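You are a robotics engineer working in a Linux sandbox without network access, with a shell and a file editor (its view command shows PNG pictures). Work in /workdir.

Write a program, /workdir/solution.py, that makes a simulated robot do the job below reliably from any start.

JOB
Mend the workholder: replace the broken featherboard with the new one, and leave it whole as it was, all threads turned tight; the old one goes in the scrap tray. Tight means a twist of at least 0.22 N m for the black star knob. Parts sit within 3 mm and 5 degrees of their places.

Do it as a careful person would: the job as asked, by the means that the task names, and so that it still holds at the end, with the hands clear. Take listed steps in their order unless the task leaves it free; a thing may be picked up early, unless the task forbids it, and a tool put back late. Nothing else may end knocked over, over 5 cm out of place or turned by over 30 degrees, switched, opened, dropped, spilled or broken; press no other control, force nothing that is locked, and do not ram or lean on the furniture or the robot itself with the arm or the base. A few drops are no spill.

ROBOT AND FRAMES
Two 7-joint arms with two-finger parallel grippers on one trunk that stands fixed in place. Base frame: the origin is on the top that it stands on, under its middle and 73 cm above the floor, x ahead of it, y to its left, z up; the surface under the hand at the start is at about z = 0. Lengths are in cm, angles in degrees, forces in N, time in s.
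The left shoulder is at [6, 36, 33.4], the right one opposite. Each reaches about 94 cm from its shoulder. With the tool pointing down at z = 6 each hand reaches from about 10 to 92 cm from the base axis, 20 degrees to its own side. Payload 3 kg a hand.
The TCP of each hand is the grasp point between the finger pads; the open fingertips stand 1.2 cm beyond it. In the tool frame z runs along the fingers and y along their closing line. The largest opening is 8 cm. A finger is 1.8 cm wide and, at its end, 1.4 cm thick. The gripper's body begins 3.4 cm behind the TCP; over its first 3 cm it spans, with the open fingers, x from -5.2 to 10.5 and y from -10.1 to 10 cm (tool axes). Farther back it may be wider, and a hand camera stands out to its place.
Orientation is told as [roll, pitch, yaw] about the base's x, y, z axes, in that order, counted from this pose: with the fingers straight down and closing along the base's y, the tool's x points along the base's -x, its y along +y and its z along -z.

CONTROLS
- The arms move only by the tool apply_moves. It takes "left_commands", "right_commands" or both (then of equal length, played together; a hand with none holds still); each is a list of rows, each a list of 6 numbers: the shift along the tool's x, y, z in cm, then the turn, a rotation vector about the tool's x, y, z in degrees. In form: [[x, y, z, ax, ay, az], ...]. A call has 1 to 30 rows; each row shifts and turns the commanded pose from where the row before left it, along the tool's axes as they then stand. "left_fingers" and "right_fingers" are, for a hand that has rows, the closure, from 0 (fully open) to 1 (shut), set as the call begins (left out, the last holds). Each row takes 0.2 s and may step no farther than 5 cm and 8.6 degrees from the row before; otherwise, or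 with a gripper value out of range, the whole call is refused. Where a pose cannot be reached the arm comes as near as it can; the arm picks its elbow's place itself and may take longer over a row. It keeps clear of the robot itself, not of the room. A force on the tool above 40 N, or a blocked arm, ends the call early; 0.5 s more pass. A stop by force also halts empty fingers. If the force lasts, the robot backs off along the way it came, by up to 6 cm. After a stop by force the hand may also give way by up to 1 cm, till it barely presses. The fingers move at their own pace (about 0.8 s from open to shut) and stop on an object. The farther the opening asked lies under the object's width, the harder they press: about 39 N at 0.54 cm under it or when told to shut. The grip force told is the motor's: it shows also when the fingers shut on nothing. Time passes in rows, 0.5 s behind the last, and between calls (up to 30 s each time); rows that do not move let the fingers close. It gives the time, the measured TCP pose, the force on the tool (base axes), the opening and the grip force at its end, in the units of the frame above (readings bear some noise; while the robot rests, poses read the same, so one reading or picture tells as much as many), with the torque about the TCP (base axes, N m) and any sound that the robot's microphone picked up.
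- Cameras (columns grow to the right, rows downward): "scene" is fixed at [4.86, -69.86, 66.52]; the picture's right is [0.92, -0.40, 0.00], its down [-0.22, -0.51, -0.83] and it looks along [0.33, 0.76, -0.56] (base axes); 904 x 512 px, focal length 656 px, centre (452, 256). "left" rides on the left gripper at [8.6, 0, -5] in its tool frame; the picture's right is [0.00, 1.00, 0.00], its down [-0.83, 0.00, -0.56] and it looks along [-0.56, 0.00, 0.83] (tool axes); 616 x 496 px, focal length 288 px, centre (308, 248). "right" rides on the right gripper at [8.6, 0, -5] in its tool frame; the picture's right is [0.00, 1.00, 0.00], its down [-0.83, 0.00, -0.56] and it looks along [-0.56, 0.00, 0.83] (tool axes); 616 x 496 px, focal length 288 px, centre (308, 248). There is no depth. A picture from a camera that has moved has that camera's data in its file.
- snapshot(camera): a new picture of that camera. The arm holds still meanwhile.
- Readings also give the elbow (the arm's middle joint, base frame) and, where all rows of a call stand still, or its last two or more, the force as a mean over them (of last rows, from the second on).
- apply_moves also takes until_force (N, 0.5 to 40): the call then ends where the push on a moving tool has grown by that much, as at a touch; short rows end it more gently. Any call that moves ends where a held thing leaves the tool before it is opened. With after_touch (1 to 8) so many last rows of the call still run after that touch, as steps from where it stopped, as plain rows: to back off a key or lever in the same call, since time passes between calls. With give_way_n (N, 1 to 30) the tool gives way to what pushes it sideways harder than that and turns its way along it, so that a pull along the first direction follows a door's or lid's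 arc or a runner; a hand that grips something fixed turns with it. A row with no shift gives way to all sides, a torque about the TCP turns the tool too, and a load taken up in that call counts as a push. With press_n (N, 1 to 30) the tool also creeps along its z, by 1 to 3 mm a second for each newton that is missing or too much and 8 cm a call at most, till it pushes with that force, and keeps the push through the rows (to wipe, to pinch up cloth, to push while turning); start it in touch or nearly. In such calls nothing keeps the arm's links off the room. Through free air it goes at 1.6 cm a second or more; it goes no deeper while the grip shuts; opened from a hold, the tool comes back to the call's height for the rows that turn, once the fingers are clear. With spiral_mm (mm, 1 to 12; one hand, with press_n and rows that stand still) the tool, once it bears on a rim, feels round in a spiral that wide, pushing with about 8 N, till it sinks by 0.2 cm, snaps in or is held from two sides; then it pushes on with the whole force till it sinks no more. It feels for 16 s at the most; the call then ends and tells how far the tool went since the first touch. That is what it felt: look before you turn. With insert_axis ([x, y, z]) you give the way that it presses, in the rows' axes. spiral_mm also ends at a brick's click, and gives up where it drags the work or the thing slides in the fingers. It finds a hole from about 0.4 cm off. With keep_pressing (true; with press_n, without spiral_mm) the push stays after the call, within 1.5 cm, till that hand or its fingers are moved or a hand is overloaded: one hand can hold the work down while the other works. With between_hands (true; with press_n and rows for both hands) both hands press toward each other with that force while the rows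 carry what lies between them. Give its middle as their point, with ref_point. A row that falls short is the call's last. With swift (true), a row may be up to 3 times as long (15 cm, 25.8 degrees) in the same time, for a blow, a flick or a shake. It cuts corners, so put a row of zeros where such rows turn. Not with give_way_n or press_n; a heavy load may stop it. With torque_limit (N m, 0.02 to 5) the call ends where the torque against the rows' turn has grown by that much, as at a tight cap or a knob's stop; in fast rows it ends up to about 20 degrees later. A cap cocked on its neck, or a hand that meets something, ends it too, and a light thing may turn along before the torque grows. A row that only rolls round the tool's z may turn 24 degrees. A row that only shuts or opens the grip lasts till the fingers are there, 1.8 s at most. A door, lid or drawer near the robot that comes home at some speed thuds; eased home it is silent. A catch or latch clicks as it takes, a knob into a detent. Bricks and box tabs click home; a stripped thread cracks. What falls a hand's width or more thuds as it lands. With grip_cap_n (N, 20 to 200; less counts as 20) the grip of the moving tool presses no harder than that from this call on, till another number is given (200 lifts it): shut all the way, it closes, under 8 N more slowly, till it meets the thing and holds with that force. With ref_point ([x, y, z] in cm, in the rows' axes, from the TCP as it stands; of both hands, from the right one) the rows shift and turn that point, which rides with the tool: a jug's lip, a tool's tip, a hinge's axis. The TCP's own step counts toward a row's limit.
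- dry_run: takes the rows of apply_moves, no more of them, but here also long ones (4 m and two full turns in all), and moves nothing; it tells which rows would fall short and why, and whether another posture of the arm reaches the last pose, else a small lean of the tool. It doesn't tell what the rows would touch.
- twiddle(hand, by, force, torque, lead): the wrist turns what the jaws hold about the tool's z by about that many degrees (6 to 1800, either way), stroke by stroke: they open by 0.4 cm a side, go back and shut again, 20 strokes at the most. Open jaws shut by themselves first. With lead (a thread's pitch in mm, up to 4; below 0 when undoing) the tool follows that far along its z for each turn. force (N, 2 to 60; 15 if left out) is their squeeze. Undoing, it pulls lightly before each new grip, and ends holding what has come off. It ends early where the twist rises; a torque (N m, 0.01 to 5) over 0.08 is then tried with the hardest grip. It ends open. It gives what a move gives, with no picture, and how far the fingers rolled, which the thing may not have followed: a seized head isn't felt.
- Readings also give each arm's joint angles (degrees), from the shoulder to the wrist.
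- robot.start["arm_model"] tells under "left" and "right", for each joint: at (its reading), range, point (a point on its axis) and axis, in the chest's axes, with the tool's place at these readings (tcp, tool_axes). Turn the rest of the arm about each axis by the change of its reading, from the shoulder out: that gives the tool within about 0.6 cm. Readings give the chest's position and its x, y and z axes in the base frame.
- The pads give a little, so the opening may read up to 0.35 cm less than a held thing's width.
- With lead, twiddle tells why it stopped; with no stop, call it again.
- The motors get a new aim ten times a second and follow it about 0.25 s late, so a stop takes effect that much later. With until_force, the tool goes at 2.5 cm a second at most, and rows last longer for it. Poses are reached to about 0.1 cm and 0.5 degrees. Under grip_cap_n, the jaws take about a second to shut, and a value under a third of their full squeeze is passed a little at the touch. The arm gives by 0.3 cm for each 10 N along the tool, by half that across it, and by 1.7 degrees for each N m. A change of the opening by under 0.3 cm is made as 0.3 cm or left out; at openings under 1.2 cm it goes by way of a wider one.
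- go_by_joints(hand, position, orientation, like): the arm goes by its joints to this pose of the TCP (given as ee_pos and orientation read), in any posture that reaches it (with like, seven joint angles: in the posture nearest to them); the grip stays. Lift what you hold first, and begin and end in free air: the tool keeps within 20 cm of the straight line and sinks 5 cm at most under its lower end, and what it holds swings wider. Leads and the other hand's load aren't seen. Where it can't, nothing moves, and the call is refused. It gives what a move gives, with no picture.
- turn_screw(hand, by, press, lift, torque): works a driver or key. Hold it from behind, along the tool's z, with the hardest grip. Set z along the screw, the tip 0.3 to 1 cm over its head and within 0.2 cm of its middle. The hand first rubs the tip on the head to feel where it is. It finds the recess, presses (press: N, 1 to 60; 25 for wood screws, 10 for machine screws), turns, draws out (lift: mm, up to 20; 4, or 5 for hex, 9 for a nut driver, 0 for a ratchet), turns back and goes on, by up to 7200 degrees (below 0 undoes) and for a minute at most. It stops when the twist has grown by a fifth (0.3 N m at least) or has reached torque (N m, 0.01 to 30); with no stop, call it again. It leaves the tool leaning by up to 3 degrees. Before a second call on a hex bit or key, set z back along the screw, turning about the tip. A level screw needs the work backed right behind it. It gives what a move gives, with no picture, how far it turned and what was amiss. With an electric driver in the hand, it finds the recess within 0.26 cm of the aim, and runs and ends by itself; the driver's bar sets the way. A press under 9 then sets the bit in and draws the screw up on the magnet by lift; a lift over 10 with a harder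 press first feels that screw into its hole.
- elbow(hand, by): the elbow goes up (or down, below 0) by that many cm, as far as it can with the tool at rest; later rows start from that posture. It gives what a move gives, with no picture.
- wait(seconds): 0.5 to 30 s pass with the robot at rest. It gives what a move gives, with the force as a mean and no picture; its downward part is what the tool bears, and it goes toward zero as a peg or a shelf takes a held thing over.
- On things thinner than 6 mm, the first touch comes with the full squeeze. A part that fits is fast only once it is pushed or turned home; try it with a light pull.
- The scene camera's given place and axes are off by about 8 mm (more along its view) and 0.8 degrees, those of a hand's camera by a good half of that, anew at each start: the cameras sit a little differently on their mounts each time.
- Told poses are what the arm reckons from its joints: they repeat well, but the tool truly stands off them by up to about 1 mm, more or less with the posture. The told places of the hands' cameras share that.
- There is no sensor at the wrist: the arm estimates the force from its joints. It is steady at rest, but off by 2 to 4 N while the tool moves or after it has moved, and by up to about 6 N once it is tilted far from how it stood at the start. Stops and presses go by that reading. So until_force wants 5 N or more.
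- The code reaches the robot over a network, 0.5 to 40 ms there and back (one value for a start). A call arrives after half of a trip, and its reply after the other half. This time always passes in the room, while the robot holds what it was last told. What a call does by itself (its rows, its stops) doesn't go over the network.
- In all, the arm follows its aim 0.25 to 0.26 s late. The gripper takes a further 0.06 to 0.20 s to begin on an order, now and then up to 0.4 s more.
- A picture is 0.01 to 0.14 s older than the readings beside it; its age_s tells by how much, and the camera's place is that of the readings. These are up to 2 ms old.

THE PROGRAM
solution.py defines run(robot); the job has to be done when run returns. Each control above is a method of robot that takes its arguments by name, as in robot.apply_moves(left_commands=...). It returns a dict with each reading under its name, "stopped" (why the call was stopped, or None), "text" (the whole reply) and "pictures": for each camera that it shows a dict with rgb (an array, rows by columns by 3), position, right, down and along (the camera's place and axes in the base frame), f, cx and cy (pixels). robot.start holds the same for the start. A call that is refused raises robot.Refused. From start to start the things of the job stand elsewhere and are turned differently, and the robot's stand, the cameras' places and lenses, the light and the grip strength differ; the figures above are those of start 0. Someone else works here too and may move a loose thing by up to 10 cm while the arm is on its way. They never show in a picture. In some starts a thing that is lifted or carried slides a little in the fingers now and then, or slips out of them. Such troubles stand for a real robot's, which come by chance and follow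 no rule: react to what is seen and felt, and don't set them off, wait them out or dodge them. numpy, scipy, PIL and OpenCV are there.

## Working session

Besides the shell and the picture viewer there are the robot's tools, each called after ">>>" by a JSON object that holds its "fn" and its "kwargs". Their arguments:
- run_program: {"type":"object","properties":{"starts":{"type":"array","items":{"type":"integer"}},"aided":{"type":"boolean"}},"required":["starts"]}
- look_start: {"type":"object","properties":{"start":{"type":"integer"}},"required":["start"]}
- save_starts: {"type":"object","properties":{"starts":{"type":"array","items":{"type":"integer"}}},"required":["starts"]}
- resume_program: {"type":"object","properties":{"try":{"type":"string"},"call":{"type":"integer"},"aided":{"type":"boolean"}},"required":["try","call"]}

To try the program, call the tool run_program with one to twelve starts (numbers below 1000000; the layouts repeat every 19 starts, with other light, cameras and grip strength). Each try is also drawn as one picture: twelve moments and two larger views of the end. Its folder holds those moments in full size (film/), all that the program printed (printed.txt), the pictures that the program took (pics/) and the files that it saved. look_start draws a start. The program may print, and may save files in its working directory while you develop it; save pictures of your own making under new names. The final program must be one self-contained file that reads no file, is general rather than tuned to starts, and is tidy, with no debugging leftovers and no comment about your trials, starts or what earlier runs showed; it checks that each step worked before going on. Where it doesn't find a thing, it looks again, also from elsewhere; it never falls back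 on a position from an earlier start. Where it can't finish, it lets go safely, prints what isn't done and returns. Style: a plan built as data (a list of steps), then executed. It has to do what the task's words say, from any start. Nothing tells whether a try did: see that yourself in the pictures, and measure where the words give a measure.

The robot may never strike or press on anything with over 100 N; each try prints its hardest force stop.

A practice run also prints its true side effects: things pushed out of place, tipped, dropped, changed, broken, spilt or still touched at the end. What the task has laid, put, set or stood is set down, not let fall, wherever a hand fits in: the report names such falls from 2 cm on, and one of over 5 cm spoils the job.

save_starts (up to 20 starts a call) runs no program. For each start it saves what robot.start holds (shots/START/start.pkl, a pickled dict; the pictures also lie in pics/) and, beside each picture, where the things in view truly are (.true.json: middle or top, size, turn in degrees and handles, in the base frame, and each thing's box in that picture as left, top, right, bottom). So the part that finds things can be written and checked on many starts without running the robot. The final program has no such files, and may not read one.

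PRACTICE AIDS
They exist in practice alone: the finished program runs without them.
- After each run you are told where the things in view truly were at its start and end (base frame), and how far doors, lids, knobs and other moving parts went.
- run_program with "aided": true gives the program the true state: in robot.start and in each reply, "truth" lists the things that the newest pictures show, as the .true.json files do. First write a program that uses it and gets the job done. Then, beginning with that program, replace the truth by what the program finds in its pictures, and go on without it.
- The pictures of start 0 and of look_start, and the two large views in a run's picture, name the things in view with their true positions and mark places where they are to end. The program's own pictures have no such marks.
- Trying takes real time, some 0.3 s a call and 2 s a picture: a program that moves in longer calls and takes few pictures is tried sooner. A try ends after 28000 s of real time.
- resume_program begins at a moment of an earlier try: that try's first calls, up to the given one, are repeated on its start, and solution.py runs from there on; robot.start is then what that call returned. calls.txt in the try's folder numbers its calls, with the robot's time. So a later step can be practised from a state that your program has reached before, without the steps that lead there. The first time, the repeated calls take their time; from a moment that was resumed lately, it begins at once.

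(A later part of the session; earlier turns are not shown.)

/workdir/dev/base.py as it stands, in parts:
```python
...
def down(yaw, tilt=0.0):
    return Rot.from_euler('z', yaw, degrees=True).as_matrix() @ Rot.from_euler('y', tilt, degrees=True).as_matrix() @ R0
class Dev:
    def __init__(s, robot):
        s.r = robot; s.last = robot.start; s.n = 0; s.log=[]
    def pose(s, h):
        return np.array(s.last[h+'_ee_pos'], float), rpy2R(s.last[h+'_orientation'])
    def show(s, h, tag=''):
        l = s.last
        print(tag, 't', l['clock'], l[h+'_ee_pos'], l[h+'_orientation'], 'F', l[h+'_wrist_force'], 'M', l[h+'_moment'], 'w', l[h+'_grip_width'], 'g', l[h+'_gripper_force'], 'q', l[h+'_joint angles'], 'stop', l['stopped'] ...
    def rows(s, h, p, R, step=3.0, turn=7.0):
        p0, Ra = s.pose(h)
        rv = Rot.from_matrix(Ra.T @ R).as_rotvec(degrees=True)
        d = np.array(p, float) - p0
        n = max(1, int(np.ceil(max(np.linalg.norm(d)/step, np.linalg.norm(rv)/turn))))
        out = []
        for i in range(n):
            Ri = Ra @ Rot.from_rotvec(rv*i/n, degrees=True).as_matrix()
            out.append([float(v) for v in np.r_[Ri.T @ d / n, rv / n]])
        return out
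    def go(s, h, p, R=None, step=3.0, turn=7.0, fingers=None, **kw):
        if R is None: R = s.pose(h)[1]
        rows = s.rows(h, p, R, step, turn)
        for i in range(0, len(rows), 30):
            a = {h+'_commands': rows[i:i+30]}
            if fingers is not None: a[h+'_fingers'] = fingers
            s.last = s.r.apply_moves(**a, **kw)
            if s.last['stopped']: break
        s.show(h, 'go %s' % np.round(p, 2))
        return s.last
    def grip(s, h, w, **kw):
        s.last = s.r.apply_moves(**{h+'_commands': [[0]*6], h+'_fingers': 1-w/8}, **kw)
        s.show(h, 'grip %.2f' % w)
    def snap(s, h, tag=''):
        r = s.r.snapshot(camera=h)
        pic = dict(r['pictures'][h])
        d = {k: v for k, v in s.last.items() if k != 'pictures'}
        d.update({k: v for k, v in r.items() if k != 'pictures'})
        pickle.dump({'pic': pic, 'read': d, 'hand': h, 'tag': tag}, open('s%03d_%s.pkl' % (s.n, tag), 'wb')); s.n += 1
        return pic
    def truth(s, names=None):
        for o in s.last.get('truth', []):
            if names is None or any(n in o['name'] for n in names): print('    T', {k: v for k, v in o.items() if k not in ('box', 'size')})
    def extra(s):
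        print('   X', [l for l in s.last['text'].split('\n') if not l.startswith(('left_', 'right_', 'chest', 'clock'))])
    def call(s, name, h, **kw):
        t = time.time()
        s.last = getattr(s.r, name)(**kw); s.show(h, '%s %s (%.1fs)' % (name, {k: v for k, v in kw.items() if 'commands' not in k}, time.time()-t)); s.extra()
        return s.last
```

```bash
cd /workdir; grep -v "^   X" runs/004_start0/printed.txt | cut -c1-230 | head -42
```

```text
go [40.5  1.5 16. ] t 227.4 [40.48, 1.49, 16.0] [-0.1, 0.4, 90.3] F [0.6, 0.3, 0.7] M [0.16, 0.08, 0.1] w 3.74 g 38.5 q [110.2, 14.6, -63.6, 139.1, 23.0, 36.2, 118.9] stop None
go [35  5 16] t 230.5 [35.02, 4.95, 15.99] [0.4, 0.0, -0.1] F [2.1, -0.2, 0.5] M [0.27, 0.27, -0.03] w 3.74 g 38.1 q [108.6, -5.3, -62.9, 151.2, -9.5, 31.8, 53.8] stop None
go [26 10 16] t 231.8 [25.98, 10.06, 16.01] [-0.1, 0.3, 0.1] F [1.7, -0.2, 0.8] M [0.25, 0.14, 0.03] w 3.74 g 38.1 q [93.4, -25.3, -49.6, 167.1, -34.1, 34.9, 75.8] stop None
go [26.  10.   4.2] t 233.7 [26.05, 9.97, 4.19] [0.0, -0.4, -0.1] F [0.9, -0.3, 0.3] M [0.18, 0.21, -0.08] w 3.74 g 38.3 q [97.5, 15.2, -30.8, 161.8, 57.0, 8.9, 10.8] stop None
go [26.  10.   1.2] t 235.9 [25.99, 10.06, 2.19] [0.1, 0.1, -0.2] F [0.0, -0.4, 2.6] M [0.31, 0.02, 0.13] w 3.74 g 38.7 q [90.4, 19.9, -22.4, 158.5, 67.9, 8.1, 1.4] stop stopped in row 9 (left hand): the force on the tool changed 
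grip 5.50 t 236.9 [25.99, 10.06, 2.18] [0.1, 0.1, -0.2] F [0.2, -0.7, 1.0] M [0.3, -0.02, 0.13] w 5.52 g 0.0 q [90.4, 19.9, -22.4, 158.5, 67.9, 8.1, 1.4] stop None
go [26 10  8] t 238.2 [25.97, 9.95, 7.97] [0.2, 0.1, -0.2] F [0.8, 0.1, -0.1] M [0.02, 0.0, -0.14] w 5.52 g 0.1 q [122.6, 2.8, -66.3, 167.9, 13.3, 11.5, 43.1] stop None
    T {'name': 'black star knob', 'centre': [40.5, 9.5, 8.7], 'yaw': -90.0, 'tilt': 0, 'foot_top_z': [7.4, 10.1]}
    T {'name': 'black star knob', 'centre': [26.0, 10.0, 1.4], 'yaw': 0.0, 'tilt': 0, 'foot_top_z': [0.0, 2.7]}
go [26 10 16] t 240.7 [26.09, 9.98, 16.02] [0.1, 0.1, -0.2] F [0.4, 0.4, 0.0] M [0.15, -0.07, -0.07] w 5.52 g 0.1 q [96.6, -26.5, -53.1, 166.5, -37.1, 36.3, 77.9] stop None
go [40.5  9.5 16. ] t 244.8 [40.45, 9.54, 15.99] [-0.1, -0.3, -120.2] F [0.2, 0.8, 0.7] M [-0.04, 0.08, -0.05] w 5.52 g 0.1 q [124.1, -39.3, -90.9, 145.4, -55.4, 49.9, -44.2] stop None
go [40.5  9.5 16. ] t 248.1 [40.41, 9.49, 15.98] [0.0, 0.1, 150.1] F [0.0, 0.1, 1.6] M [0.23, 0.05, -0.1] w 5.52 g 0.0 q [124.6, -54.4, -89.8, 144.0, -67.1, 62.0, -127.0] stop None
go [40.5  9.5  9.6] t 250.7 [40.61, 9.55, 9.6] [0.0, 0.1, 150.2] F [0.6, 0.2, 0.8] M [0.12, 0.08, 0.1] w 5.52 g 0.1 q [131.5, -55.8, -101.8, 142.8, -75.9, 56.6, -123.3] stop None
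apply_moves {'left_fingers': 1.0, 'grip_cap_n': 30} (2.7s) t 252.3 [40.56, 9.48, 9.63] [0.1, 0.1, 150.1] F [0.9, -3.8, 0.7] M [0.11, 0.19, -0.11] w 3.76 g 26.9 q [131.5, -55.8, -101.8, 142.9, -75.9, 56.5, -123.3] stop None
apply_moves {} (6.7s) t 254.8 [40.43, 9.47, 9.72] [-0.1, 0.1, 30.1] F [-3.3, -5.9, -1.3] M [0.27, 0.03, 0.09] w 3.76 g 26.9 q [147.1, -24.2, -116.8, 146.6, -46.4, 30.2, 100.5] stop None
apply_moves {} (1.6s) t 255.5 [40.43, 9.47, 9.72] [-0.1, 0.1, 30.1] F [-3.5, -4.0, -4.1] M [0.1, -0.14, 0.03] w 3.76 g 26.6 q [147.1, -24.3, -116.8, 146.6, -46.4, 30.3, 100.4] stop None
apply_moves {} (1.7s) t 256.2 [40.43, 9.47, 9.72] [-0.1, 0.1, 30.1] F [-4.4, -1.4, 2.8] M [-0.18, 0.2, 0.12] w 3.76 g 27.2 q [147.1, -24.3, -116.8, 146.6, -46.4, 30.3, 100.5] stop None
apply_moves {'left_fingers': 0.32499999999999996} (3.0s) t 258.0 [40.43, 9.47, 9.72] [0.0, 0.0, 30.1] F [0.5, 0.1, 1.6] M [0.14, 0.05, -0.02] w 5.35 g 0.1 q [147.2, -24.2, -116.8, 146.6, -46.5, 30.3, 100.5] stop None
apply_moves {} (2.4s) t 260.5 [40.62, 9.58, 9.74] [0.0, 0.1, 149.8] F [0.5, -1.5, 1.2] M [0.23, 0.04, -0.04] w 5.35 g 0.0 q [131.1, -56.4, -101.4, 142.9, -76.3, 57.3, -123.6] stop None
apply_moves {'left_fingers': 1.0, 'grip_cap_n': 30} (2.1s) t 261.8 [40.54, 9.45, 9.75] [-0.1, 0.2, 150.1] F [0.2, -3.5, 0.9] M [0.03, 0.17, 0.02] w 3.76 g 26.6 q [131.3, -56.3, -101.4, 142.9, -76.3, 57.2, -123.1] stop None
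apply_moves {} (5.5s) t 264.4 [40.42, 9.46, 9.82] [-0.1, -0.1, 30.3] F [-2.9, -3.6, 1.3] M [-0.1, 0.36, 0.0] w 3.76 g 26.6 q [146.1, -24.8, -115.7, 146.6, -47.5, 30.9, 101.5] stop None
apply_moves {} (2.3s) t 265.1 [40.42, 9.46, 9.82] [-0.1, -0.1, 30.2] F [-3.4, -5.4, -1.4] M [0.31, 0.08, -0.08] w 3.76 g 26.8 q [146.1, -24.8, -115.7, 146.6, -47.5, 30.9, 101.4] stop None
apply_moves {} (1.7s) t 265.8 [40.42, 9.46, 9.82] [0.0, -0.2, 30.2] F [-3.6, -2.1, 2.8] M [-0.11, 0.3, 0.02] w 3.76 g 26.7 q [146.2, -24.8, -115.8, 146.5, -47.6, 30.9, 101.5] stop None
apply_moves {'left_fingers': 0.32499999999999996} (3.0s) t 267.6 [40.42, 9.46, 9.81] [-0.1, -0.1, 30.3] F [1.9, 0.0, 0.7] M [0.19, 0.22, -0.09] w 5.35 g 0.1 q [146.1, -24.8, -115.8, 146.6, -47.6, 30.8, 101.5] stop None
apply_moves {} (2.3s) t 270.1 [40.63, 9.59, 9.84] [0.1, 0.2, 149.8] F [0.1, 1.0, 0.8] M [0.03, -0.07, -0.06] w 5.35 g 0.0 q [130.7, -56.9, -101.1, 143.0, -76.4, 57.6, -123.7] stop None
apply_moves {'left_fingers': 1.0, 'grip_cap_n': 30} (2.2s) t 271.4 [40.55, 9.48, 9.87] [-0.3, 0.2, 150.0] F [-0.2, -2.5, 0.7] M [0.2, -0.06, 0.13] w 3.76 g 26.0 q [131.2, -56.6, -101.1, 142.9, -76.4, 57.7, -123.1] stop None
apply_moves {} (6.0s) t 273.9 [40.44, 9.46, 9.94] [-0.1, -0.1, 29.7] F [-6.3, -3.1, 2.1] M [0.0, -0.05, 0.15] w 3.76 g 25.8 q [145.0, -25.4, -114.7, 146.5, -48.3, 31.4, 101.4] stop None
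apply_moves {} (1.3s) t 274.6 [40.44, 9.47, 9.94] [-0.1, -0.1, 30.2] F [-2.6, -6.7, -7.4] M [0.09, 0.09, 0.11] w 3.76 g 27.0 q [145.0, -25.3, -114.8, 146.5, -48.2, 31.4, 101.8] stop None
apply_moves {} (1.7s) t 275.3 [40.44, 9.47, 9.94] [-0.1, 0.0, 30.1] F [-7.2, -4.1, 2.9] M [0.42, -0.16, 0.05] w 3.76 g 26.5 q [145.0, -25.4, -114.8, 146.5, -48.1, 31.4, 101.7] stop None
apply_moves {'left_fingers': 0.32499999999999996} (2.6s) t 277.1 [40.44, 9.47, 9.94] [-0.1, 0.0, 30.2] F [-0.1, 0.8, 0.9] M [0.07, 0.03, 0.14] w 5.35 g 0.0 q [145.1, -25.3, -114.8, 146.5, -48.1, 31.4, 101.8] stop None
apply_moves {} (1.9s) t 279.6 [40.64, 9.62, 9.99] [-0.1, 0.1, 149.4] F [0.9, 0.5, 1.6] M [0.1, 0.13, 0.04] w 5.35 g 0.1 q [130.5, -57.9, -100.5, 142.9, -76.9, 58.9, -123.8] stop None
apply_moves {'left_fingers': 1.0, 'grip_cap_n': 30} (2.6s) t 280.9 [40.56, 9.48, 9.99] [-0.1, 0.1, 149.9] F [0.0, -2.9, 2.0] M [0.11, 0.02, 0.05] w 3.76 g 26.2 q [130.7, -57.8, -100.5, 142.9, -76.8, 58.8, -123.2] stop None
apply_moves {} (3.9s) t 283.4 [40.43, 9.48, 10.07] [-0.1, 0.0, 30.1] F [-5.1, -3.2, 1.5] M [-0.06, 0.14, 0.11] w 3.76 g 26.6 q [143.9, -26.0, -113.7, 146.4, -48.9, 32.1, 102.1] stop None
apply_moves {} (1.1s) t 284.2 [40.43, 9.48, 10.07] [-0.1, 0.1, 30.3] F [-4.1, -4.9, -3.7] M [0.05, -0.01, 0.2] w 3.76 g 26.6 q [143.9, -26.1, -113.7, 146.4, -48.9, 32.1, 102.2] stop None
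apply_moves {} (1.1s) t 284.9 [40.43, 9.48, 10.07] [-0.1, 0.1, 30.3] F [-3.8, -3.4, -0.4] M [-0.09, 0.15, 0.16] w 3.76 g 26.5 q [143.9, -26.1, -113.7, 146.4, -48.9, 32.1, 102.3] stop None
apply_moves {'left_fingers': 0.32499999999999996} (1.5s) t 286.4 [40.43, 9.47, 10.07] [-0.1, 0.1, 30.5] F [1.3, 0.6, 0.4] M [0.05, 0.07, 0.04] w 5.35 g 0.1 q [144.0, -26.0, -113.7, 146.4, -48.8, 32.0, 102.4] stop None
apply_moves {} (2.1s) t 288.9 [40.64, 9.62, 10.06] [0.0, 0.1, 149.8] F [0.0, 0.2, 1.2] M [0.19, -0.05, 0.07] w 5.35 g 0.1 q [130.2, -58.5, -100.3, 142.9, -77.0, 59.3, -123.6] stop None
apply_moves {'left_fingers': 1.0, 'grip_cap_n': 30} (1.2s) t 290.3 [40.55, 9.45, 10.07] [0.0, 0.2, 150.0] F [-0.9, 0.2, 1.3] M [-0.2, 0.28, 0.16] w 3.76 g 26.2 q [130.5, -58.4, -100.3, 142.9, -77.0, 59.2, -123.1] stop None
apply_moves {} (3.6s) t 292.8 [40.45, 9.49, 10.13] [-0.1, 0.1, 29.9] F [-5.9, -2.5, 3.3] M [0.12, 0.11, -0.02] w 3.76 g 27.2 q [143.5, -26.2, -113.2, 146.4, -49.0, 32.4, 102.0] stop None
apply_moves {} (1.0s) t 293.5 [40.46, 9.49, 10.13] [-0.2, 0.2, 29.9] F [-3.3, -8.1, -7.1] M [0.31, -0.16, -0.11] w 3.76 g 27.1 q [143.3, -26.3, -113.1, 146.4, -48.9, 32.3, 101.8] stop None
apply_moves {} (1.0s) t 294.2 [40.46, 9.49, 10.13] [-0.1, 0.2, 29.9] F [-5.6, -3.8, 0.3] M [-0.02, 0.15, -0.02] w 3.76 g 26.4 q [143.4, -26.3, -113.2, 146.3, -48.9, 32.5, 101.9] stop None
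apply_moves {'left_fingers': 0.32499999999999996} (1.1s) t 295.6 [40.46, 9.49, 10.13] [-0.1, 0.2, 30.1] F [0.5, 0.4, 0.3] M [0.15, 0.09, -0.03] w 5.35 g 0.0 q [143.4, -26.3, -113.2, 146.4, -48.9, 32.4, 102.0] stop None
```

```bash
cd /workdir; cat > dev/e4.py <<'EOF'
def run(robot):
    d = Dev(robot)
    h='left'
    def put(p, R, z):
        d.go(h, [p[0],p[1],z+1.5], R)
        d.go(h, [p[0],p[1],z-1], R, step=0.3, until_force=6)
    d.go(h, [40.5, 9.5, 20], down(0))
    d.call('go_by_joints', h, hand=h, position=[36,5,20], orientation=[0,0,0], like=[45,0,0,148,0,32,45])
    put([27,4], down(0), 2.4); d.grip(h, 5.5); d.go(h, [27,4,13]); d.snap(h,'knobtable'); d.truth(['knob'])
    for k,y in enumerate((9.5,1.5)):
        d.go(h, [40.5, y, 14], down(-90)); d.snap(h,'wash')
        d.go(h, [40.5, y, 7.95], down(-90), step=1, fingers=1-4.2/8, until_force=10); d.snap(h,'washpre')
        d.grip(h, 0, grip_cap_n=25); d.snap(h,'washgrip')
        d.go(h, [40.5, y, 10.5], step=0.5, until_force=10); d.snap(h,'washlift'); d.truth(['washer'])
        d.go(h, [40.5, y, 14])
        P=[[30,-1],[30,-7]][k]
        d.go(h, P+[14], down(-45))
        put(P, down(-45), 1.35); d.grip(h, 4.2); d.snap(h,'washtable'); d.go(h, P+[14]); d.truth(['washer'])
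    for nm,z,zf,P in (('orange',6.5,5.2,[43,-23]),('spacer',4.9,3.2,[51,-20]),('broken',3.2,1.8,[48.2,34.5])):
        d.go(h, [40.5, 5.5, 14], down(-90), fingers=1-7/8); d.snap(h,nm+'_above')
        d.go(h, [40.5, 5.5, z], step=1, until_force=8); d.snap(h,nm+'_pre')
        d.grip(h, 0, grip_cap_n=60); d.snap(h,nm+'_grip')
        d.go(h, [40.5, 5.5, 9+z-zf], step=0.7, until_force=12); d.snap(h,nm+'_lift'); d.truth([nm])
        d.go(h, [40.5, 5.5, 15]); d.snap(h,nm+'_up')
        if nm=='broken':
            c,s=np.cos(np.radians(-74)),np.sin(np.radians(-74))
            P=[P[0]-3.4*c,P[1]-3.4*s]
            d.go(h, [38,25,15], down(-80)); d.go(h, P+[15], down(-74)); d.snap(h,'tray'); put(P, down(-74), z-zf+0.4); d.grip(h, 6.4)
        else:
            d.go(h, [40.5,-8,15]); d.go(h, P+[15]); put(P, down(-90), z-zf); d.grip(h, 7)
        d.go(h, P+[15]); d.snap(h,nm+'_table'); d.truth([nm])
    d.go(h, [40.5, 5.5, 15], down(-90)); d.snap(h,'studs')
    d.go(h, [40.5, 1.5, 11], down(-90)); d.snap(h,'studs')
    d.go(h, [40.5, 5.5, 11], down(0)); d.snap(h,'studs')
    d.go(h, [43.5, 5.5, 10.5], down(0)); d.snap(h,'studs')
    d.go(h, [36, 5.5, 25], down(0)); d.snap(h,'all')
    d.go(h, [36, -10, 25], down(0)); d.snap(h,'all')
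    for i in range(3): d.call('apply_moves', h, left_commands=[[0]*6])
    for i in range(6): d.call('apply_moves', h, left_commands=[[0.04,0,0,0,0,0]])
    for i in range(6): d.call('apply_moves', h, left_commands=[[-0.04,0,0,0,0,0]])
    for i in range(6): d.call('apply_moves', h, left_commands=[[0,2,0,0,0,0]])
    for i in range(6): d.call('apply_moves', h, left_commands=[[0,-2,0,0,0,0]])
EOF
cat dev/base.py dev/e4.py > solution.py
```

```text
(no output)
```

>>> {"fn": "resume_program", "kwargs": {"try": "004_start0", "call": 75, "aided": true}}

```text
start 0: the program ran to its end; ended at 424 s after 128 calls; force stops 21, the hardest at 60 N; side effects: none; picture: runs/005_start0/film.png
truly, at the start (base frame, cm): new featherboard middle [20.1, -15.5, 0.7], turned 40.0 degrees; walnut spacer middle [40.5, 5.5, 4.2], turned -90.0 degrees; orange featherboard middle [40.5, 2.1, 5.9], turned -90.0 degrees; thick brass washer middle [40.5, 9.5, 7.0], turned -90.0 degrees; thick brass washer middle [40.5, 1.5, 7.0], turned -90.0 degrees; black star knob middle [40.5, 9.5, 8.7], turned -90.0 degrees; black star knob middle [40.5, 1.5, 8.7], turned -90.0 degrees; broken featherboard middle [40.5, 2.1, 2.5], turned -90.0 degrees; feather scrap top [48.2, 34.5, 0.4], turned -74.0 degrees; scrap tray middle [48.2, 34.5, 1.5], turned -74.0 degrees; featherboard leaflet middle [66.5, 2.3, 13.3], turned -92.0 degrees
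truly, at the end (base frame, cm): new featherboard middle [20.1, -15.5, 0.7], turned 40.0 degrees; walnut spacer middle [40.5, 5.5, 4.2], turned -90.0 degrees; orange featherboard middle [40.5, 2.0, 5.9], turned -90.0 degrees; thick brass washer middle [40.5, 9.4, 7.0], turned -136.0 degrees; thick brass washer middle [30.0, -7.0, 0.4], turned -45.0 degrees; black star knob middle [40.5, 9.5, 9.3], turned 151.0 degrees; black star knob middle [26.1, 10.0, 1.4], turned 0.0 degrees; broken featherboard middle [40.5, 2.1, 2.5], turned -90.0 degrees; feather scrap top [48.2, 34.5, 0.4], turned -74.0 degrees; featherboard leaflet middle [66.5, 2.3, 13.3], turned -92.0 degrees
.6, 80.2, 95.2] stop None
   X ["left joints allow a turn about the tool's z of: [310.0, -60.0]", 'stops so far: 21, the hardest at 60 N']
apply_moves {} (0.8s) t 418.9 [36.01, 0.01, 25.03] [0.0, 0.1, -0.3] F [-0.1, -0.2, 1.3] M [0.11, -0.15, 0.14] w 6.36 g 0.0 q [139.9, -64.2, -78.2, 134.3, -63.4, 80.1, 94.2] stop None
   X ["left joints allow a turn about the tool's z of: [310.0, -60.0]", 'stops so far: 21, the hardest at 60 N']
apply_moves {} (0.8s) t 419.6 [35.97, 2.05, 25.02] [-0.1, 0.1, -0.3] F [0.4, 0.7, 0.9] M [0.12, 0.01, 0.13] w 6.36 g 0.0 q [135.9, -65.7, -76.6, 137.0, -63.7, 80.9, 93.4] stop None
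   X ["left joints allow a turn about the tool's z of: [310.0, -60.0]", 'stops so far: 21, the hardest at 60 N']
apply_moves {} (0.8s) t 420.3 [36.02, 0.04, 25.01] [0.2, 0.2, -0.2] F [-0.1, 0.3, 0.8] M [-0.04, 0.02, -0.04] w 6.36 g 0.1 q [139.9, -64.0, -78.2, 134.2, -63.1, 80.2, 94.2] stop None
   X ["left joints allow a turn about the tool's z of: [310.0, -60.0]", 'stops so far: 21, the hardest at 60 N']
apply_moves {} (0.8s) t 421.0 [36.0, -1.95, 25.01] [0.2, 0.2, -0.3] F [1.0, 0.5, 0.7] M [0.15, -0.07, -0.02] w 6.36 g 0.0 q [143.9, -63.7, -79.6, 131.4, -63.4, 80.3, 95.1] stop None
   X ["left joints allow a turn about the tool's z of: [310.0, -60.0]", 'stops so far: 21, the hardest at 60 N']
apply_moves {} (0.8s) t 421.7 [36.02, -4.02, 24.99] [0.2, 0.2, -0.2] F [0.2, 0.5, 1.4] M [0.12, 0.1, 0.07] w 6.36 g 0.0 q [147.9, -62.4, -81.4, 128.4, -62.9, 79.6, 95.6] stop None
   X ["left joints allow a turn about the tool's z of: [310.0, -60.0]", 'stops so far: 21, the hardest at 60 N']
apply_moves {} (0.8s) t 422.4 [35.96, -5.96, 24.99] [0.2, 0.2, -0.2] F [-0.5, 1.0, 1.1] M [0.0, 0.01, -0.05] w 6.36 g 0.1 q [152.0, -62.5, -82.9, 125.4, -63.2, 79.9, 96.4] stop None
   X ["left joints allow a turn about the tool's z of: [310.0, -100.0]", 'stops so far: 21, the hardest at 60 N']
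apply_moves {} (0.8s) t 423.2 [35.99, -7.97, 25.03] [0.2, 0.2, -0.2] F [-0.5, 0.3, 1.4] M [0.06, -0.14, -0.1] w 6.36 g 0.0 q [155.8, -61.5, -84.6, 122.2, -62.8, 79.5, 96.6] stop None
   X ["left joints allow a turn about the tool's z of: [310.0, -50.0]", 'stops so far: 21, the hardest at 60 N']
apply_moves {} (0.8s) t 423.9 [35.94, -9.95, 24.98] [0.2, 0.2, -0.2] F [0.1, -0.7, 1.6] M [0.13, 0.01, 0.11] w 6.36 g 0.1 q [159.8, -61.8, -86.1, 119.0, -63.0, 80.0, 97.1] stop None
   X ["left joints allow a turn about the tool's z of: [310.0, -40.0]", 'stops so far: 21, the hardest at 60 N']
```

```bash
cd /workdir; grep -v "^   X" runs/005_start0/printed.txt | cut -c1-330 | head -30; grep -A30 -m1 "^apply_moves" runs/005_start0/printed.txt | grep -v "^   X" | cut -c1-100;  grep "^apply_moves" runs/005_start0/printed.txt | tail -12| cut -c1-100
```

```text
go [40.5  9.5 20. ] t 310.1 [40.44, 9.46, 10.77] [0.4, 0.2, 27.8] F [0.6, -1.0, 1.1] M [0.06, 0.17, 0.11] w 3.74 g 25.8 q [136.2, -35.5, -105.9, 144.9, -58.3, 41.0, 105.7] stop stopped in row 2 (left hand): the force on the tool passed its limit at 44 N (the readings are from after the stop); the commanded pose is now the measur
go_by_joints {'hand': 'left', 'position': [36, 5, 20], 'orientation': [0, 0, 0], 'like': [45, 0, 0, 148, 0, 32, 45]} (2.3s) t 311.3 [40.49, 9.48, 11.19] [0.8, 0.6, 27.1] F [1.2, -1.2, 1.4] M [-0.02, -0.05, 0.03] w 3.74 g 25.9 q [135.4, -35.4, -104.8, 144.7, -56.8, 41.9, 103.8] stop stopped (left hand): the force on the tool pass
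go [27.   4.   3.9] t 312.2 [40.28, 9.4, 11.09] [0.6, 0.0, 25.4] F [0.4, 0.5, 2.2] M [0.05, -0.02, 0.09] w 3.74 g 25.8 q [135.7, -35.1, -104.9, 145.1, -57.7, 41.4, 103.2] stop stopped in row 2 (left hand): the force on the tool passed its limit at 43 N (the readings are from after the stop); the commanded pose is now the measure
go [27.   4.   1.4] t 313.2 [40.28, 9.4, 11.09] [0.6, 0.0, 25.1] F [0.4, 0.8, 2.7] M [0.05, 0.04, 0.03] w 3.74 g 25.4 q [135.7, -35.0, -104.9, 145.1, -57.7, 41.5, 102.9] stop stopped in row 2 (left hand): the force on the tool changed by as much as was asked; the commanded pose now lies on the row's line, as far along as the too
grip 5.50 t 314.2 [40.28, 9.4, 11.08] [0.6, 0.0, 25.1] F [-0.1, 0.6, 2.4] M [0.05, 0.03, 0.06] w 5.52 g 0.1 q [135.7, -35.1, -104.9, 145.1, -57.7, 41.5, 102.9] stop None
go [27  4 13] t 315.7 [26.97, 4.01, 12.99] [0.6, -0.1, 25.1] F [-0.1, 1.6, 0.5] M [0.11, 0.0, 0.02] w 5.52 g 0.0 q [134.5, -18.8, -85.2, 156.9, -38.9, 31.3, 109.4] stop None
    T {'name': 'black star knob', 'centre': [40.5, 9.5, 9.3], 'yaw': 145.0, 'tilt': 0, 'foot_top_z': [8.0, 10.7]}
    T {'name': 'black star knob', 'centre': [26.1, 10.0, 1.4], 'yaw': 0.0, 'tilt': 0, 'foot_top_z': [0.0, 2.7]}
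go [40.5  9.5 14. ] t 319.7 [40.6, 9.54, 13.99] [-0.3, 0.1, -90.4] F [0.7, 0.3, 0.5] M [-0.04, 0.06, 0.12] w 5.52 g 0.1 q [127.5, -45.0, -95.2, 144.3, -62.5, 52.4, -10.3] stop None
go [40.5   9.5   7.95] t 322.6 [40.54, 9.42, 7.94] [0.1, 0.0, -89.8] F [-0.2, 0.6, 1.9] M [0.25, 0.08, 0.16] w 4.22 g 0.1 q [137.3, -46.5, -108.7, 142.9, -71.7, 46.4, -4.6] stop None
grip 0.00 t 324.2 [40.48, 9.47, 7.93] [0.2, 0.0, -89.9] F [0.3, 1.0, 2.2] M [0.22, 0.11, 0.2] w 2.73 g 21.7 q [137.2, -46.4, -108.7, 143.0, -71.8, 46.3, -4.5] stop None
go [40.5  9.5 10.5] t 325.4 [40.42, 9.48, 8.52] [0.2, 0.0, -89.8] F [-0.4, 0.5, 0.7] M [0.05, 0.07, 0.08] w 2.73 g 21.6 q [136.2, -46.0, -107.4, 143.3, -70.8, 46.7, -5.0] stop stopped in row 3 (left hand): the force on the tool changed by as much as was asked; the commanded pose now lies on the row's line, as far along as the to
    T {'name': 'thick brass washer', 'centre': [40.5, 9.5, 7.6], 'yaw': -90.0, 'tilt': 0, 'foot_top_z': [7.2, 8.0]}
    T {'name': 'thick brass washer', 'centre': [40.5, 1.5, 7.0], 'yaw': -90.0, 'tilt': 0, 'foot_top_z': [6.6, 7.4]}
go [40.5  9.5 14. ] t 326.2 [40.53, 9.52, 8.7] [0.2, 0.0, -89.9] F [-0.2, -1.1, 0.0] M [0.3, 0.02, -0.04] w 2.71 g 21.2 q [135.9, -45.9, -107.1, 143.4, -70.5, 46.8, -5.3] stop stopped in row 2 (left hand): the force on the tool passed its limit at 40 N (the readings are from after the stop); the commanded pose is now the measure
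go [30 -1 14] t 327.1 [40.43, 9.4, 8.63] [0.3, 0.8, -84.9] F [1.7, -0.3, -1.0] M [0.15, -0.06, -0.08] w 2.69 g 21.1 q [137.1, -45.0, -107.5, 143.1, -69.8, 47.0, -0.1] stop stopped in row 3 (left hand): the force on the tool passed its limit at 43 N (the readings are from after the stop); the commanded pose is now the measured on
go [30.   -1.    2.85] t 328.1 [40.74, 7.94, 8.34] [2.2, 0.1, -77.5] F [15.1, -17.3, -1.5] M [-0.09, -0.12, -0.23] w 1.97 g 15.1 q [141.0, -44.1, -109.6, 141.8, -71.4, 45.3, 9.9] stop stopped in row 3 (left hand): the force on the tool passed its limit at 60 N (the readings are from after the stop); the commanded pose is now the
go [30.   -1.    0.35] t 329.1 [40.92, 7.57, 8.38] [1.7, -0.5, -77.7] F [4.8, -6.6, -4.0] M [-0.15, 0.01, -0.1] w 1.22 g 21.6 q [141.3, -44.8, -109.8, 141.2, -71.2, 45.1, 9.4] stop stopped in row 2 (left hand): the force on the tool changed by as much as was asked; the commanded pose now lies on the row's line, as far along as t
grip 4.20 t 331.5 [40.97, 7.36, 8.22] [2.0, -0.7, -77.9] F [-0.8, 0.8, 0.5] M [-0.05, 0.06, 0.03] w 4.16 g 0.0 q [141.9, -44.9, -110.2, 141.0, -71.8, 44.9, 9.8] stop None
go [30 -1 14] t 333.0 [29.85, -0.69, 14.14] [2.0, 0.1, -77.3] F [-0.5, 0.5, 0.5] M [0.1, -0.12, 0.01] w 4.16 g 0.0 q [147.9, -40.1, -95.4, 144.8, -61.0, 49.5, 22.3] stop None
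    T {'name': 'thick brass washer', 'centre': [40.5, 9.6, 7.0], 'yaw': -140.0, 'tilt': 0, 'foot_top_z': [6.6, 7.4]}
    T {'name': 'thick brass washer', 'centre': [40.5, 1.5, 7.0], 'yaw': -90.0, 'tilt': 0, 'foot_top_z': [6.6, 7.4]}
go [40.5  1.5 14. ] t 334.4 [40.63, 1.52, 13.94] [-0.3, -0.2, -90.3] F [0.3, 1.2, 1.7] M [0.01, -0.02, 0.18] w 4.16 g 0.0 q [144.8, -47.5, -101.1, 134.7, -61.9, 54.6, -4.3] stop None
go [40.5   1.5   7.95] t 337.4 [40.46, 1.47, 7.95] [0.0, 0.2, -89.7] F [0.1, -0.5, 1.1] M [0.09, -0.03, -0.1] w 4.16 g 0.0 q [152.3, -50.4, -111.6, 133.3, -69.4, 50.1, 0.5] stop None
grip 0.00 t 339.1 [40.45, 1.47, 7.96] [0.0, 0.2, -89.7] F [-0.3, -0.3, 0.9] M [0.08, -0.05, -0.1] w 2.73 g 22.7 q [152.2, -50.4, -111.6, 133.3, -69.4, 50.2, 0.4] stop None
go [40.5  1.5 10.5] t 340.9 [40.55, 1.51, 10.42] [0.0, 0.2, -89.7] F [-0.2, 0.1, 0.7] M [0.3, -0.09, 0.1] w 2.73 g 22.7 q [149.4, -48.8, -107.5, 134.1, -66.2, 51.9, -1.3] stop None
    T {'name': 'thick brass washer', 'centre': [40.5, 9.6, 7.0], 'yaw': -140.0, 'tilt': 0, 'foot_top_z': [6.6, 7.4]}
    T {'name': 'thick brass washer', 'centre': [40.6, 1.5, 9.5], 'yaw': -90.0, 'tilt': 0, 'foot_top_z': [9.0, 9.9]}
go [40.5  1.5 14. ] t 341.8 [40.41, 1.53, 14.07] [0.1, 0.2, -89.8] F [0.4, 0.0, -0.2] M [0.03, -0.04, -0.06] w 2.73 g 22.5 q [144.8, -46.6, -100.9, 135.0, -61.6, 54.5, -3.6] stop None
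go [30 -7 14] t 343.8 [29.96, -6.94, 13.95] [0.0, -0.2, -45.3] F [-0.9, 0.6, 0.5] M [0.13, -0.1, 0.02] w 2.73 g 23.1 q [163.7, -39.8, -104.7, 135.0, -55.4, 48.8, 53.2] stop None
apply_moves {} (0.7s) t 405.2 [35.94, -9.95, 25.01] [0.1, 0.1, -0.3] F [0.1, 0.0, 1.1] M [0.23, -0.0
apply_moves {} (0.7s) t 405.9 [35.94, -9.94, 25.01] [0.1, 0.1, -0.3] F [0.1, 0.0, 1.2] M [0.22, -0.0
apply_moves {} (0.7s) t 406.6 [35.94, -9.94, 25.01] [0.1, 0.1, -0.3] F [0.0, 0.1, 1.1] M [0.21, -0.0
apply_moves {} (0.9s) t 407.4 [35.94, -9.94, 25.01] [0.1, 0.1, -0.3] F [0.0, 0.0, 1.1] M [0.22, -0.0
apply_moves {} (0.7s) t 408.1 [35.94, -9.95, 25.01] [0.1, 0.1, -0.3] F [-0.1, -0.1, 1.3] M [0.23, -0
apply_moves {} (0.7s) t 408.8 [35.8, -10.0, 25.02] [0.1, 0.1, -0.3] F [0.0, 0.1, 1.6] M [0.05, 0.09,
apply_moves {} (0.7s) t 409.5 [35.81, -10.0, 25.02] [0.1, 0.1, -0.3] F [0.0, 0.0, 1.6] M [0.06, 0.09
apply_moves {} (0.7s) t 410.2 [35.81, -10.0, 25.02] [0.1, 0.1, -0.3] F [0.0, 0.1, 1.5] M [0.05, 0.09
apply_moves {} (0.7s) t 410.9 [35.72, -9.95, 25.0] [0.1, 0.1, -0.3] F [-0.1, 0.0, 1.0] M [0.01, 0.07
apply_moves {} (1.4s) t 411.7 [35.72, -9.95, 25.0] [0.1, 0.1, -0.3] F [0.1, 0.0, 1.2] M [0.01, 0.08,
apply_moves {} (0.7s) t 412.4 [35.81, -10.0, 25.01] [0.1, 0.1, -0.3] F [0.1, 0.0, 1.0] M [0.11, -0.0
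apply_moves {} (0.7s) t 413.1 [35.81, -9.99, 25.01] [0.1, 0.1, -0.3] F [0.3, -0.1, 1.2] M [0.11, -0.
apply_moves {} (0.7s) t 413.8 [35.81, -9.99, 25.01] [0.1, 0.1, -0.3] F [0.1, 0.0, 0.9] M [0.1, -0.09
apply_moves {} (0.7s) t 414.6 [35.9, -10.04, 24.99] [0.1, 0.1, -0.3] F [0.1, -0.5, 0.9] M [0.09, -0.
apply_moves {} (0.7s) t 415.3 [35.91, -10.04, 25.0] [0.1, 0.1, -0.3] F [0.1, -0.4, 1.1] M [0.08, -0.
apply_moves {} (0.8s) t 416.0 [35.96, -8.02, 25.0] [0.0, 0.1, -0.3] F [-0.4, -0.1, 1.4] M [0.13, -0.
apply_moves {} (0.8s) t 416.0 [35.96, -8.02, 25.0] [0.0, 0.1, -0.3] F [-0.4, -0.1, 1.4] M [0.13, -0.
apply_moves {} (0.8s) t 416.7 [35.9, -6.0, 25.03] [0.0, 0.1, -0.3] F [-1.1, 0.0, 0.9] M [0.15, -0.08
apply_moves {} (0.8s) t 417.4 [35.97, -3.93, 25.01] [0.0, 0.1, -0.3] F [0.8, 0.7, 1.4] M [0.12, 0.04
apply_moves {} (0.8s) t 418.1 [35.98, -1.94, 25.01] [0.0, 0.1, -0.3] F [0.6, 0.5, 1.6] M [0.13, -0.0
apply_moves {} (0.8s) t 418.9 [36.01, 0.01, 25.03] [0.0, 0.1, -0.3] F [-0.1, -0.2, 1.3] M [0.11, -0.
apply_moves {} (0.8s) t 419.6 [35.97, 2.05, 25.02] [-0.1, 0.1, -0.3] F [0.4, 0.7, 0.9] M [0.12, 0.01
apply_moves {} (0.8s) t 420.3 [36.02, 0.04, 25.01] [0.2, 0.2, -0.2] F [-0.1, 0.3, 0.8] M [-0.04, 0.0
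apply_moves {} (0.8s) t 421.0 [36.0, -1.95, 25.01] [0.2, 0.2, -0.3] F [1.0, 0.5, 0.7] M [0.15, -0.07
apply_moves {} (0.8s) t 421.7 [36.02, -4.02, 24.99] [0.2, 0.2, -0.2] F [0.2, 0.5, 1.4] M [0.12, 0.1,
apply_moves {} (0.8s) t 422.4 [35.96, -5.96, 24.99] [0.2, 0.2, -0.2] F [-0.5, 1.0, 1.1] M [0.0, 0.01
apply_moves {} (0.8s) t 423.2 [35.99, -7.97, 25.03] [0.2, 0.2, -0.2] F [-0.5, 0.3, 1.4] M [0.06, -0.
apply_moves {} (0.8s) t 423.9 [35.94, -9.95, 24.98] [0.2, 0.2, -0.2] F [0.1, -0.7, 1.6] M [0.13, 0.0
```

View /workdir/runs/005_start0/film.png

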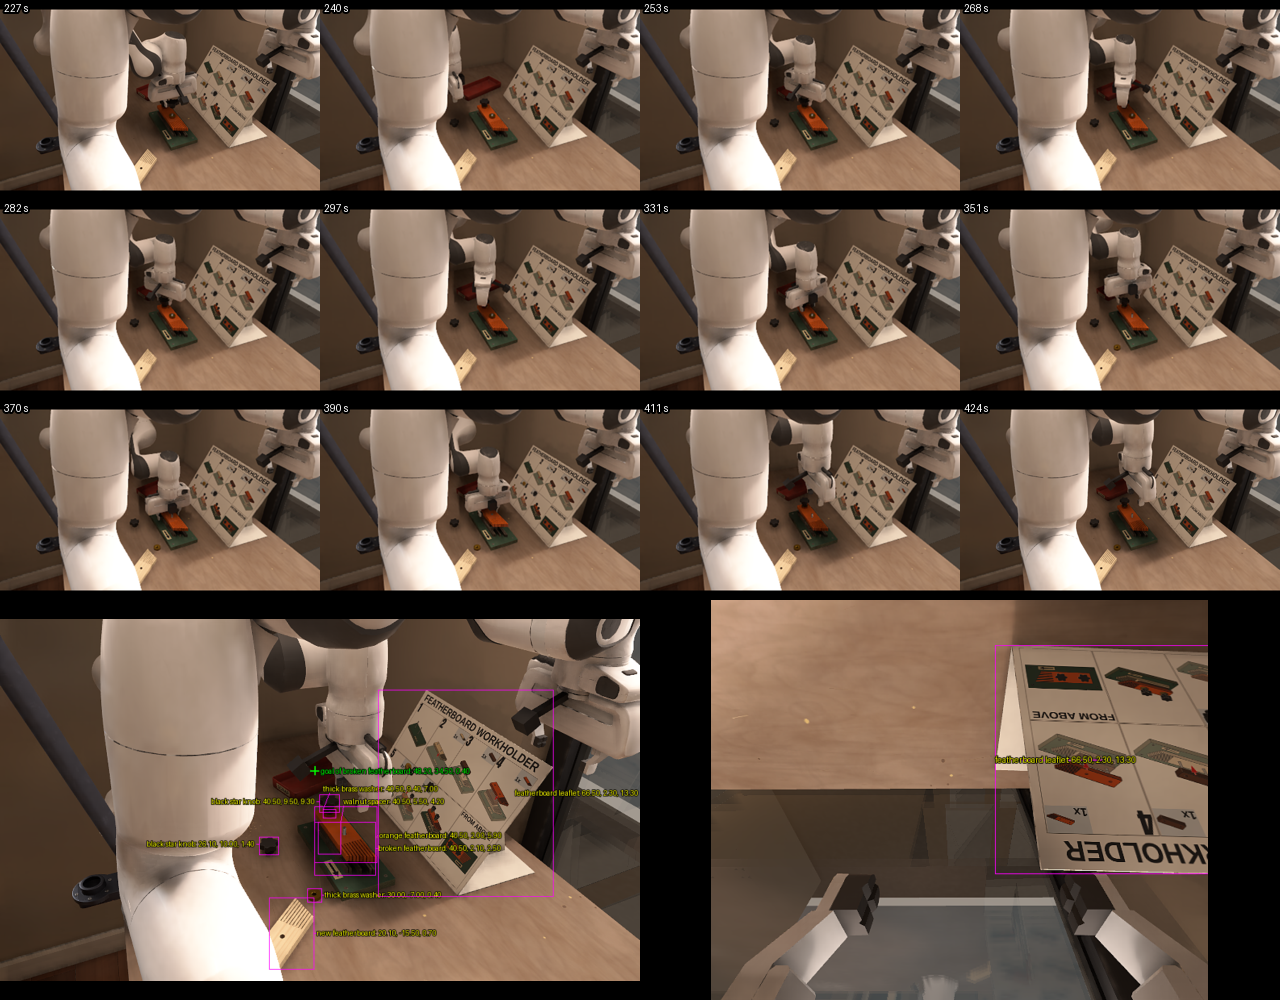

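```bash
cd /workdir; tail -3 runs/004_start0/calls.txt; grep -o "stop stopped.*" runs/005_start0/printed.txt | sed 's/[0-9]\+/N/g' | sort | uniq -c
python3 - <<'EOF'
s=open('/workdir/dev/base.py').read()
s=s.replace("s.r = robot; s.last = robot.start; s.n = 0; s.log=[]","s.r = robot; s.last = robot.start; s.n = 0; s.cmd={h: s.pose(h) for h in ('left','right')}")
s=s.replace("        p0, Ra = s.pose(h)\n","        p0, Ra = s.cmd[h]\n")
s=s.replace("if R is None: R = s.pose(h)[1]","if R is None: R = s.cmd[h][1]")
s=s.replace("""        s.show(h, 'go %s' % np.round(p, 2))
""","""        s.show(h, 'go %s' % np.round(p, 2))
        if s.last['stopped']:
            a, b = s.cmd[h][0], np.array(p, float)
            u = (b-a)/max(1e-9, np.linalg.norm(b-a))
            if 'limit' in s.last['stopped']: raise RuntimeError('force stop')
            s.cmd[h] = (a + u*((s.pose(h)[0]-a)@u), R)
        else: s.cmd[h] = (np.array(p, float), R)
""")
s=s.replace("""s.extra()
        return s.last""","""s.extra()
        if name != 'apply_moves': s.cmd[h] = s.pose(h)
        return s.last""")
open('/workdir/dev/base.py','w').write(s)
s=open('/workdir/dev/e4.py').read()
s=s[:s.index("    for i in range(3): d.call")]
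s=s.replace("    put([27,4]","    d.cmd[h]=(np.array([36.,5,20]),down(0))\n    put([27,4]")
open('/workdir/dev/e4.py','w').write(s)
EOF
cat dev/base.py dev/e4.py > solution.py
```

```text
96 340.5 s apply_moves
97 342.3 s apply_moves
98 342.3 s snapshot
      1 stop stopped (left hand): the force on the tool passed its limit at N N (the readings are from after the stop); the commanded pose is now the measured one
     11 stop stopped in row N (left hand): the force on the tool changed by as much as was asked; the commanded pose now lies on the row's line, as far along as the tool got
     20 stop stopped in row N (left hand): the force on the tool passed its limit at N N (the readings are from after the stop); the commanded pose is now the measured one
```

>>> {"fn": "resume_program", "kwargs": {"try": "004_start0", "call": 98, "aided": true}}

```text
start 0: the program crashed; ended at 444 s after 85 calls; force stops 1, the hardest at 40 N; side effects: feather broken is still touched; picture: runs/006_start0/film.png
truly, at the start (base frame, cm): new featherboard middle [20.1, -15.5, 0.7], turned 40.0 degrees; walnut spacer middle [40.5, 5.5, 4.2], turned -90.0 degrees; orange featherboard middle [40.5, 2.1, 5.9], turned -90.0 degrees; thick brass washer middle [40.5, 9.5, 7.0], turned -90.0 degrees; thick brass washer middle [40.5, 1.5, 7.0], turned -90.0 degrees; black star knob middle [40.5, 9.5, 8.7], turned -90.0 degrees; black star knob middle [40.5, 1.5, 8.7], turned -90.0 degrees; broken featherboard middle [40.5, 2.1, 2.5], turned -90.0 degrees; feather scrap top [48.2, 34.5, 0.4], turned -74.0 degrees; scrap tray middle [48.2, 34.5, 1.5], turned -74.0 degrees; featherboard leaflet middle [66.5, 2.3, 13.3], turned -92.0 degrees
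truly, at the end (base frame, cm): new featherboard middle [20.1, -15.5, 0.7], turned 40.0 degrees; walnut spacer middle [51.0, -20.0, 1.0], turned -90.0 degrees; orange featherboard middle [43.1, -26.4, 0.7], turned -89.0 degrees; thick brass washer middle [29.9, -1.0, 0.4], turned -45.0 degrees; thick brass washer middle [29.9, -7.0, 0.4], turned -45.0 degrees; black star knob middle [26.9, 4.1, 1.4], turned 121.0 degrees; black star knob middle [26.0, 10.2, 1.4], turned 0.0 degrees; broken featherboard middle [48.2, 34.5, 3.7], turned -74.0 degrees; feather scrap top [48.2, 34.5, 0.4], turned -74.0 degrees; scrap tray middle [48.2, 34.5, 1.5], turned -74.0 degrees; featherboard leaflet middle [66.9, 2.8, 13.3], turned -92.0 degrees
  5.5  3.2] t 432.6 [40.49, 5.59, 3.83] [0.0, -0.1, -89.8] F [-0.8, 0.2, 2.0] M [0.15, -0.19, -0.07] w 7.03 g 0.1 q [39.2, 22.0, 1.8, 143.4, -2.3, 14.5, -46.7] stop stopped in row 11 (left hand): the force on the tool changed by as much as was asked; the commanded pose now lies on the row's line, as far along as the tool got
grip 0.00 t 434.2 [40.49, 5.58, 3.83] [0.0, -0.1, -89.9] F [0.0, -0.5, 1.2] M [0.22, -0.01, -0.07] w 5.29 g 38.9 q [39.2, 22.0, 1.8, 143.3, -2.4, 14.6, -46.7] stop None
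go [40.5  5.5 10.4] t 437.4 [40.52, 5.55, 10.38] [0.0, -0.1, -89.8] F [-0.2, 0.4, -0.9] M [0.03, 0.01, -0.13] w 5.29 g 38.6 q [38.0, 11.0, 3.2, 145.1, -1.4, 23.9, -47.5] stop None
    T {'name': 'broken featherboard', 'centre': [40.5, 2.1, 9.1], 'yaw': -90.0, 'tilt': 0, 'foot_top_z': [8.3, 9.8]}
go [40.5  5.5 15. ] t 438.3 [40.46, 5.6, 15.05] [0.0, -0.1, -89.8] F [0.0, 0.9, 0.2] M [-0.1, -0.11, 0.15] w 5.29 g 38.6 q [37.5, 3.7, 3.9, 145.3, -0.4, 31.0, -48.2] stop None
go [38 25 15] t 440.3 [37.91, 25.06, 15.03] [-0.2, -0.1, -80.1] F [0.7, 0.0, 0.9] M [0.17, 0.01, 0.08] w 5.29 g 38.4 q [24.9, -14.7, -7.0, 167.2, -3.3, 27.5, -59.0] stop None
go [47.26 37.77 15.  ] t 442.0 [47.18, 37.89, 15.03] [0.1, 0.2, -74.0] F [-0.4, -0.3, -0.1] M [0.1, -0.01, -0.17] w 5.29 g 38.9 q [15.8, -3.0, -18.8, 154.0, -2.4, 28.9, -74.8] stop None
go [47.26 37.77  3.3 ] t 443.5 [47.25, 37.87, 5.0] [0.0, 0.2, -74.1] F [0.4, 0.0, 3.0] M [0.16, -0.04, 0.04] w 5.31 g 39.3 q [12.3, 16.2, -11.7, 152.0, 14.3, 12.4, -87.0] stop stopped in row 4 (left hand): the force on the tool passed its limit at 40 N (the readings are from after the stop); the commanded pose is now the measured one
Traceback (most recent call last):
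  File "solution.py", line 89, in run
    d.go(h, [38,25,15], down(-80)); d.go(h, P+[15], down(-74)); d.snap(h,'tray'); put(P, down(-74), z-zf+0.4); d.grip(h, 6.4)
                                                                                  ~~~^^^^^^^^^^^^^^^^^^^^^^^^
  File "solution.py", line 65, in put
    d.go(h, [p[0],p[1],z+1.5], R)
    ~~~~^^^^^^^^^^^^^^^^^^^^^^^^^
  File "solution.py", line 37, in go
    if 'limit' in s.last['stopped']: raise RuntimeError('force stop')
                                     ^^^^^^^^^^^^^^^^^^^^^^^^^^^^^^^^
RuntimeError: force stop
```

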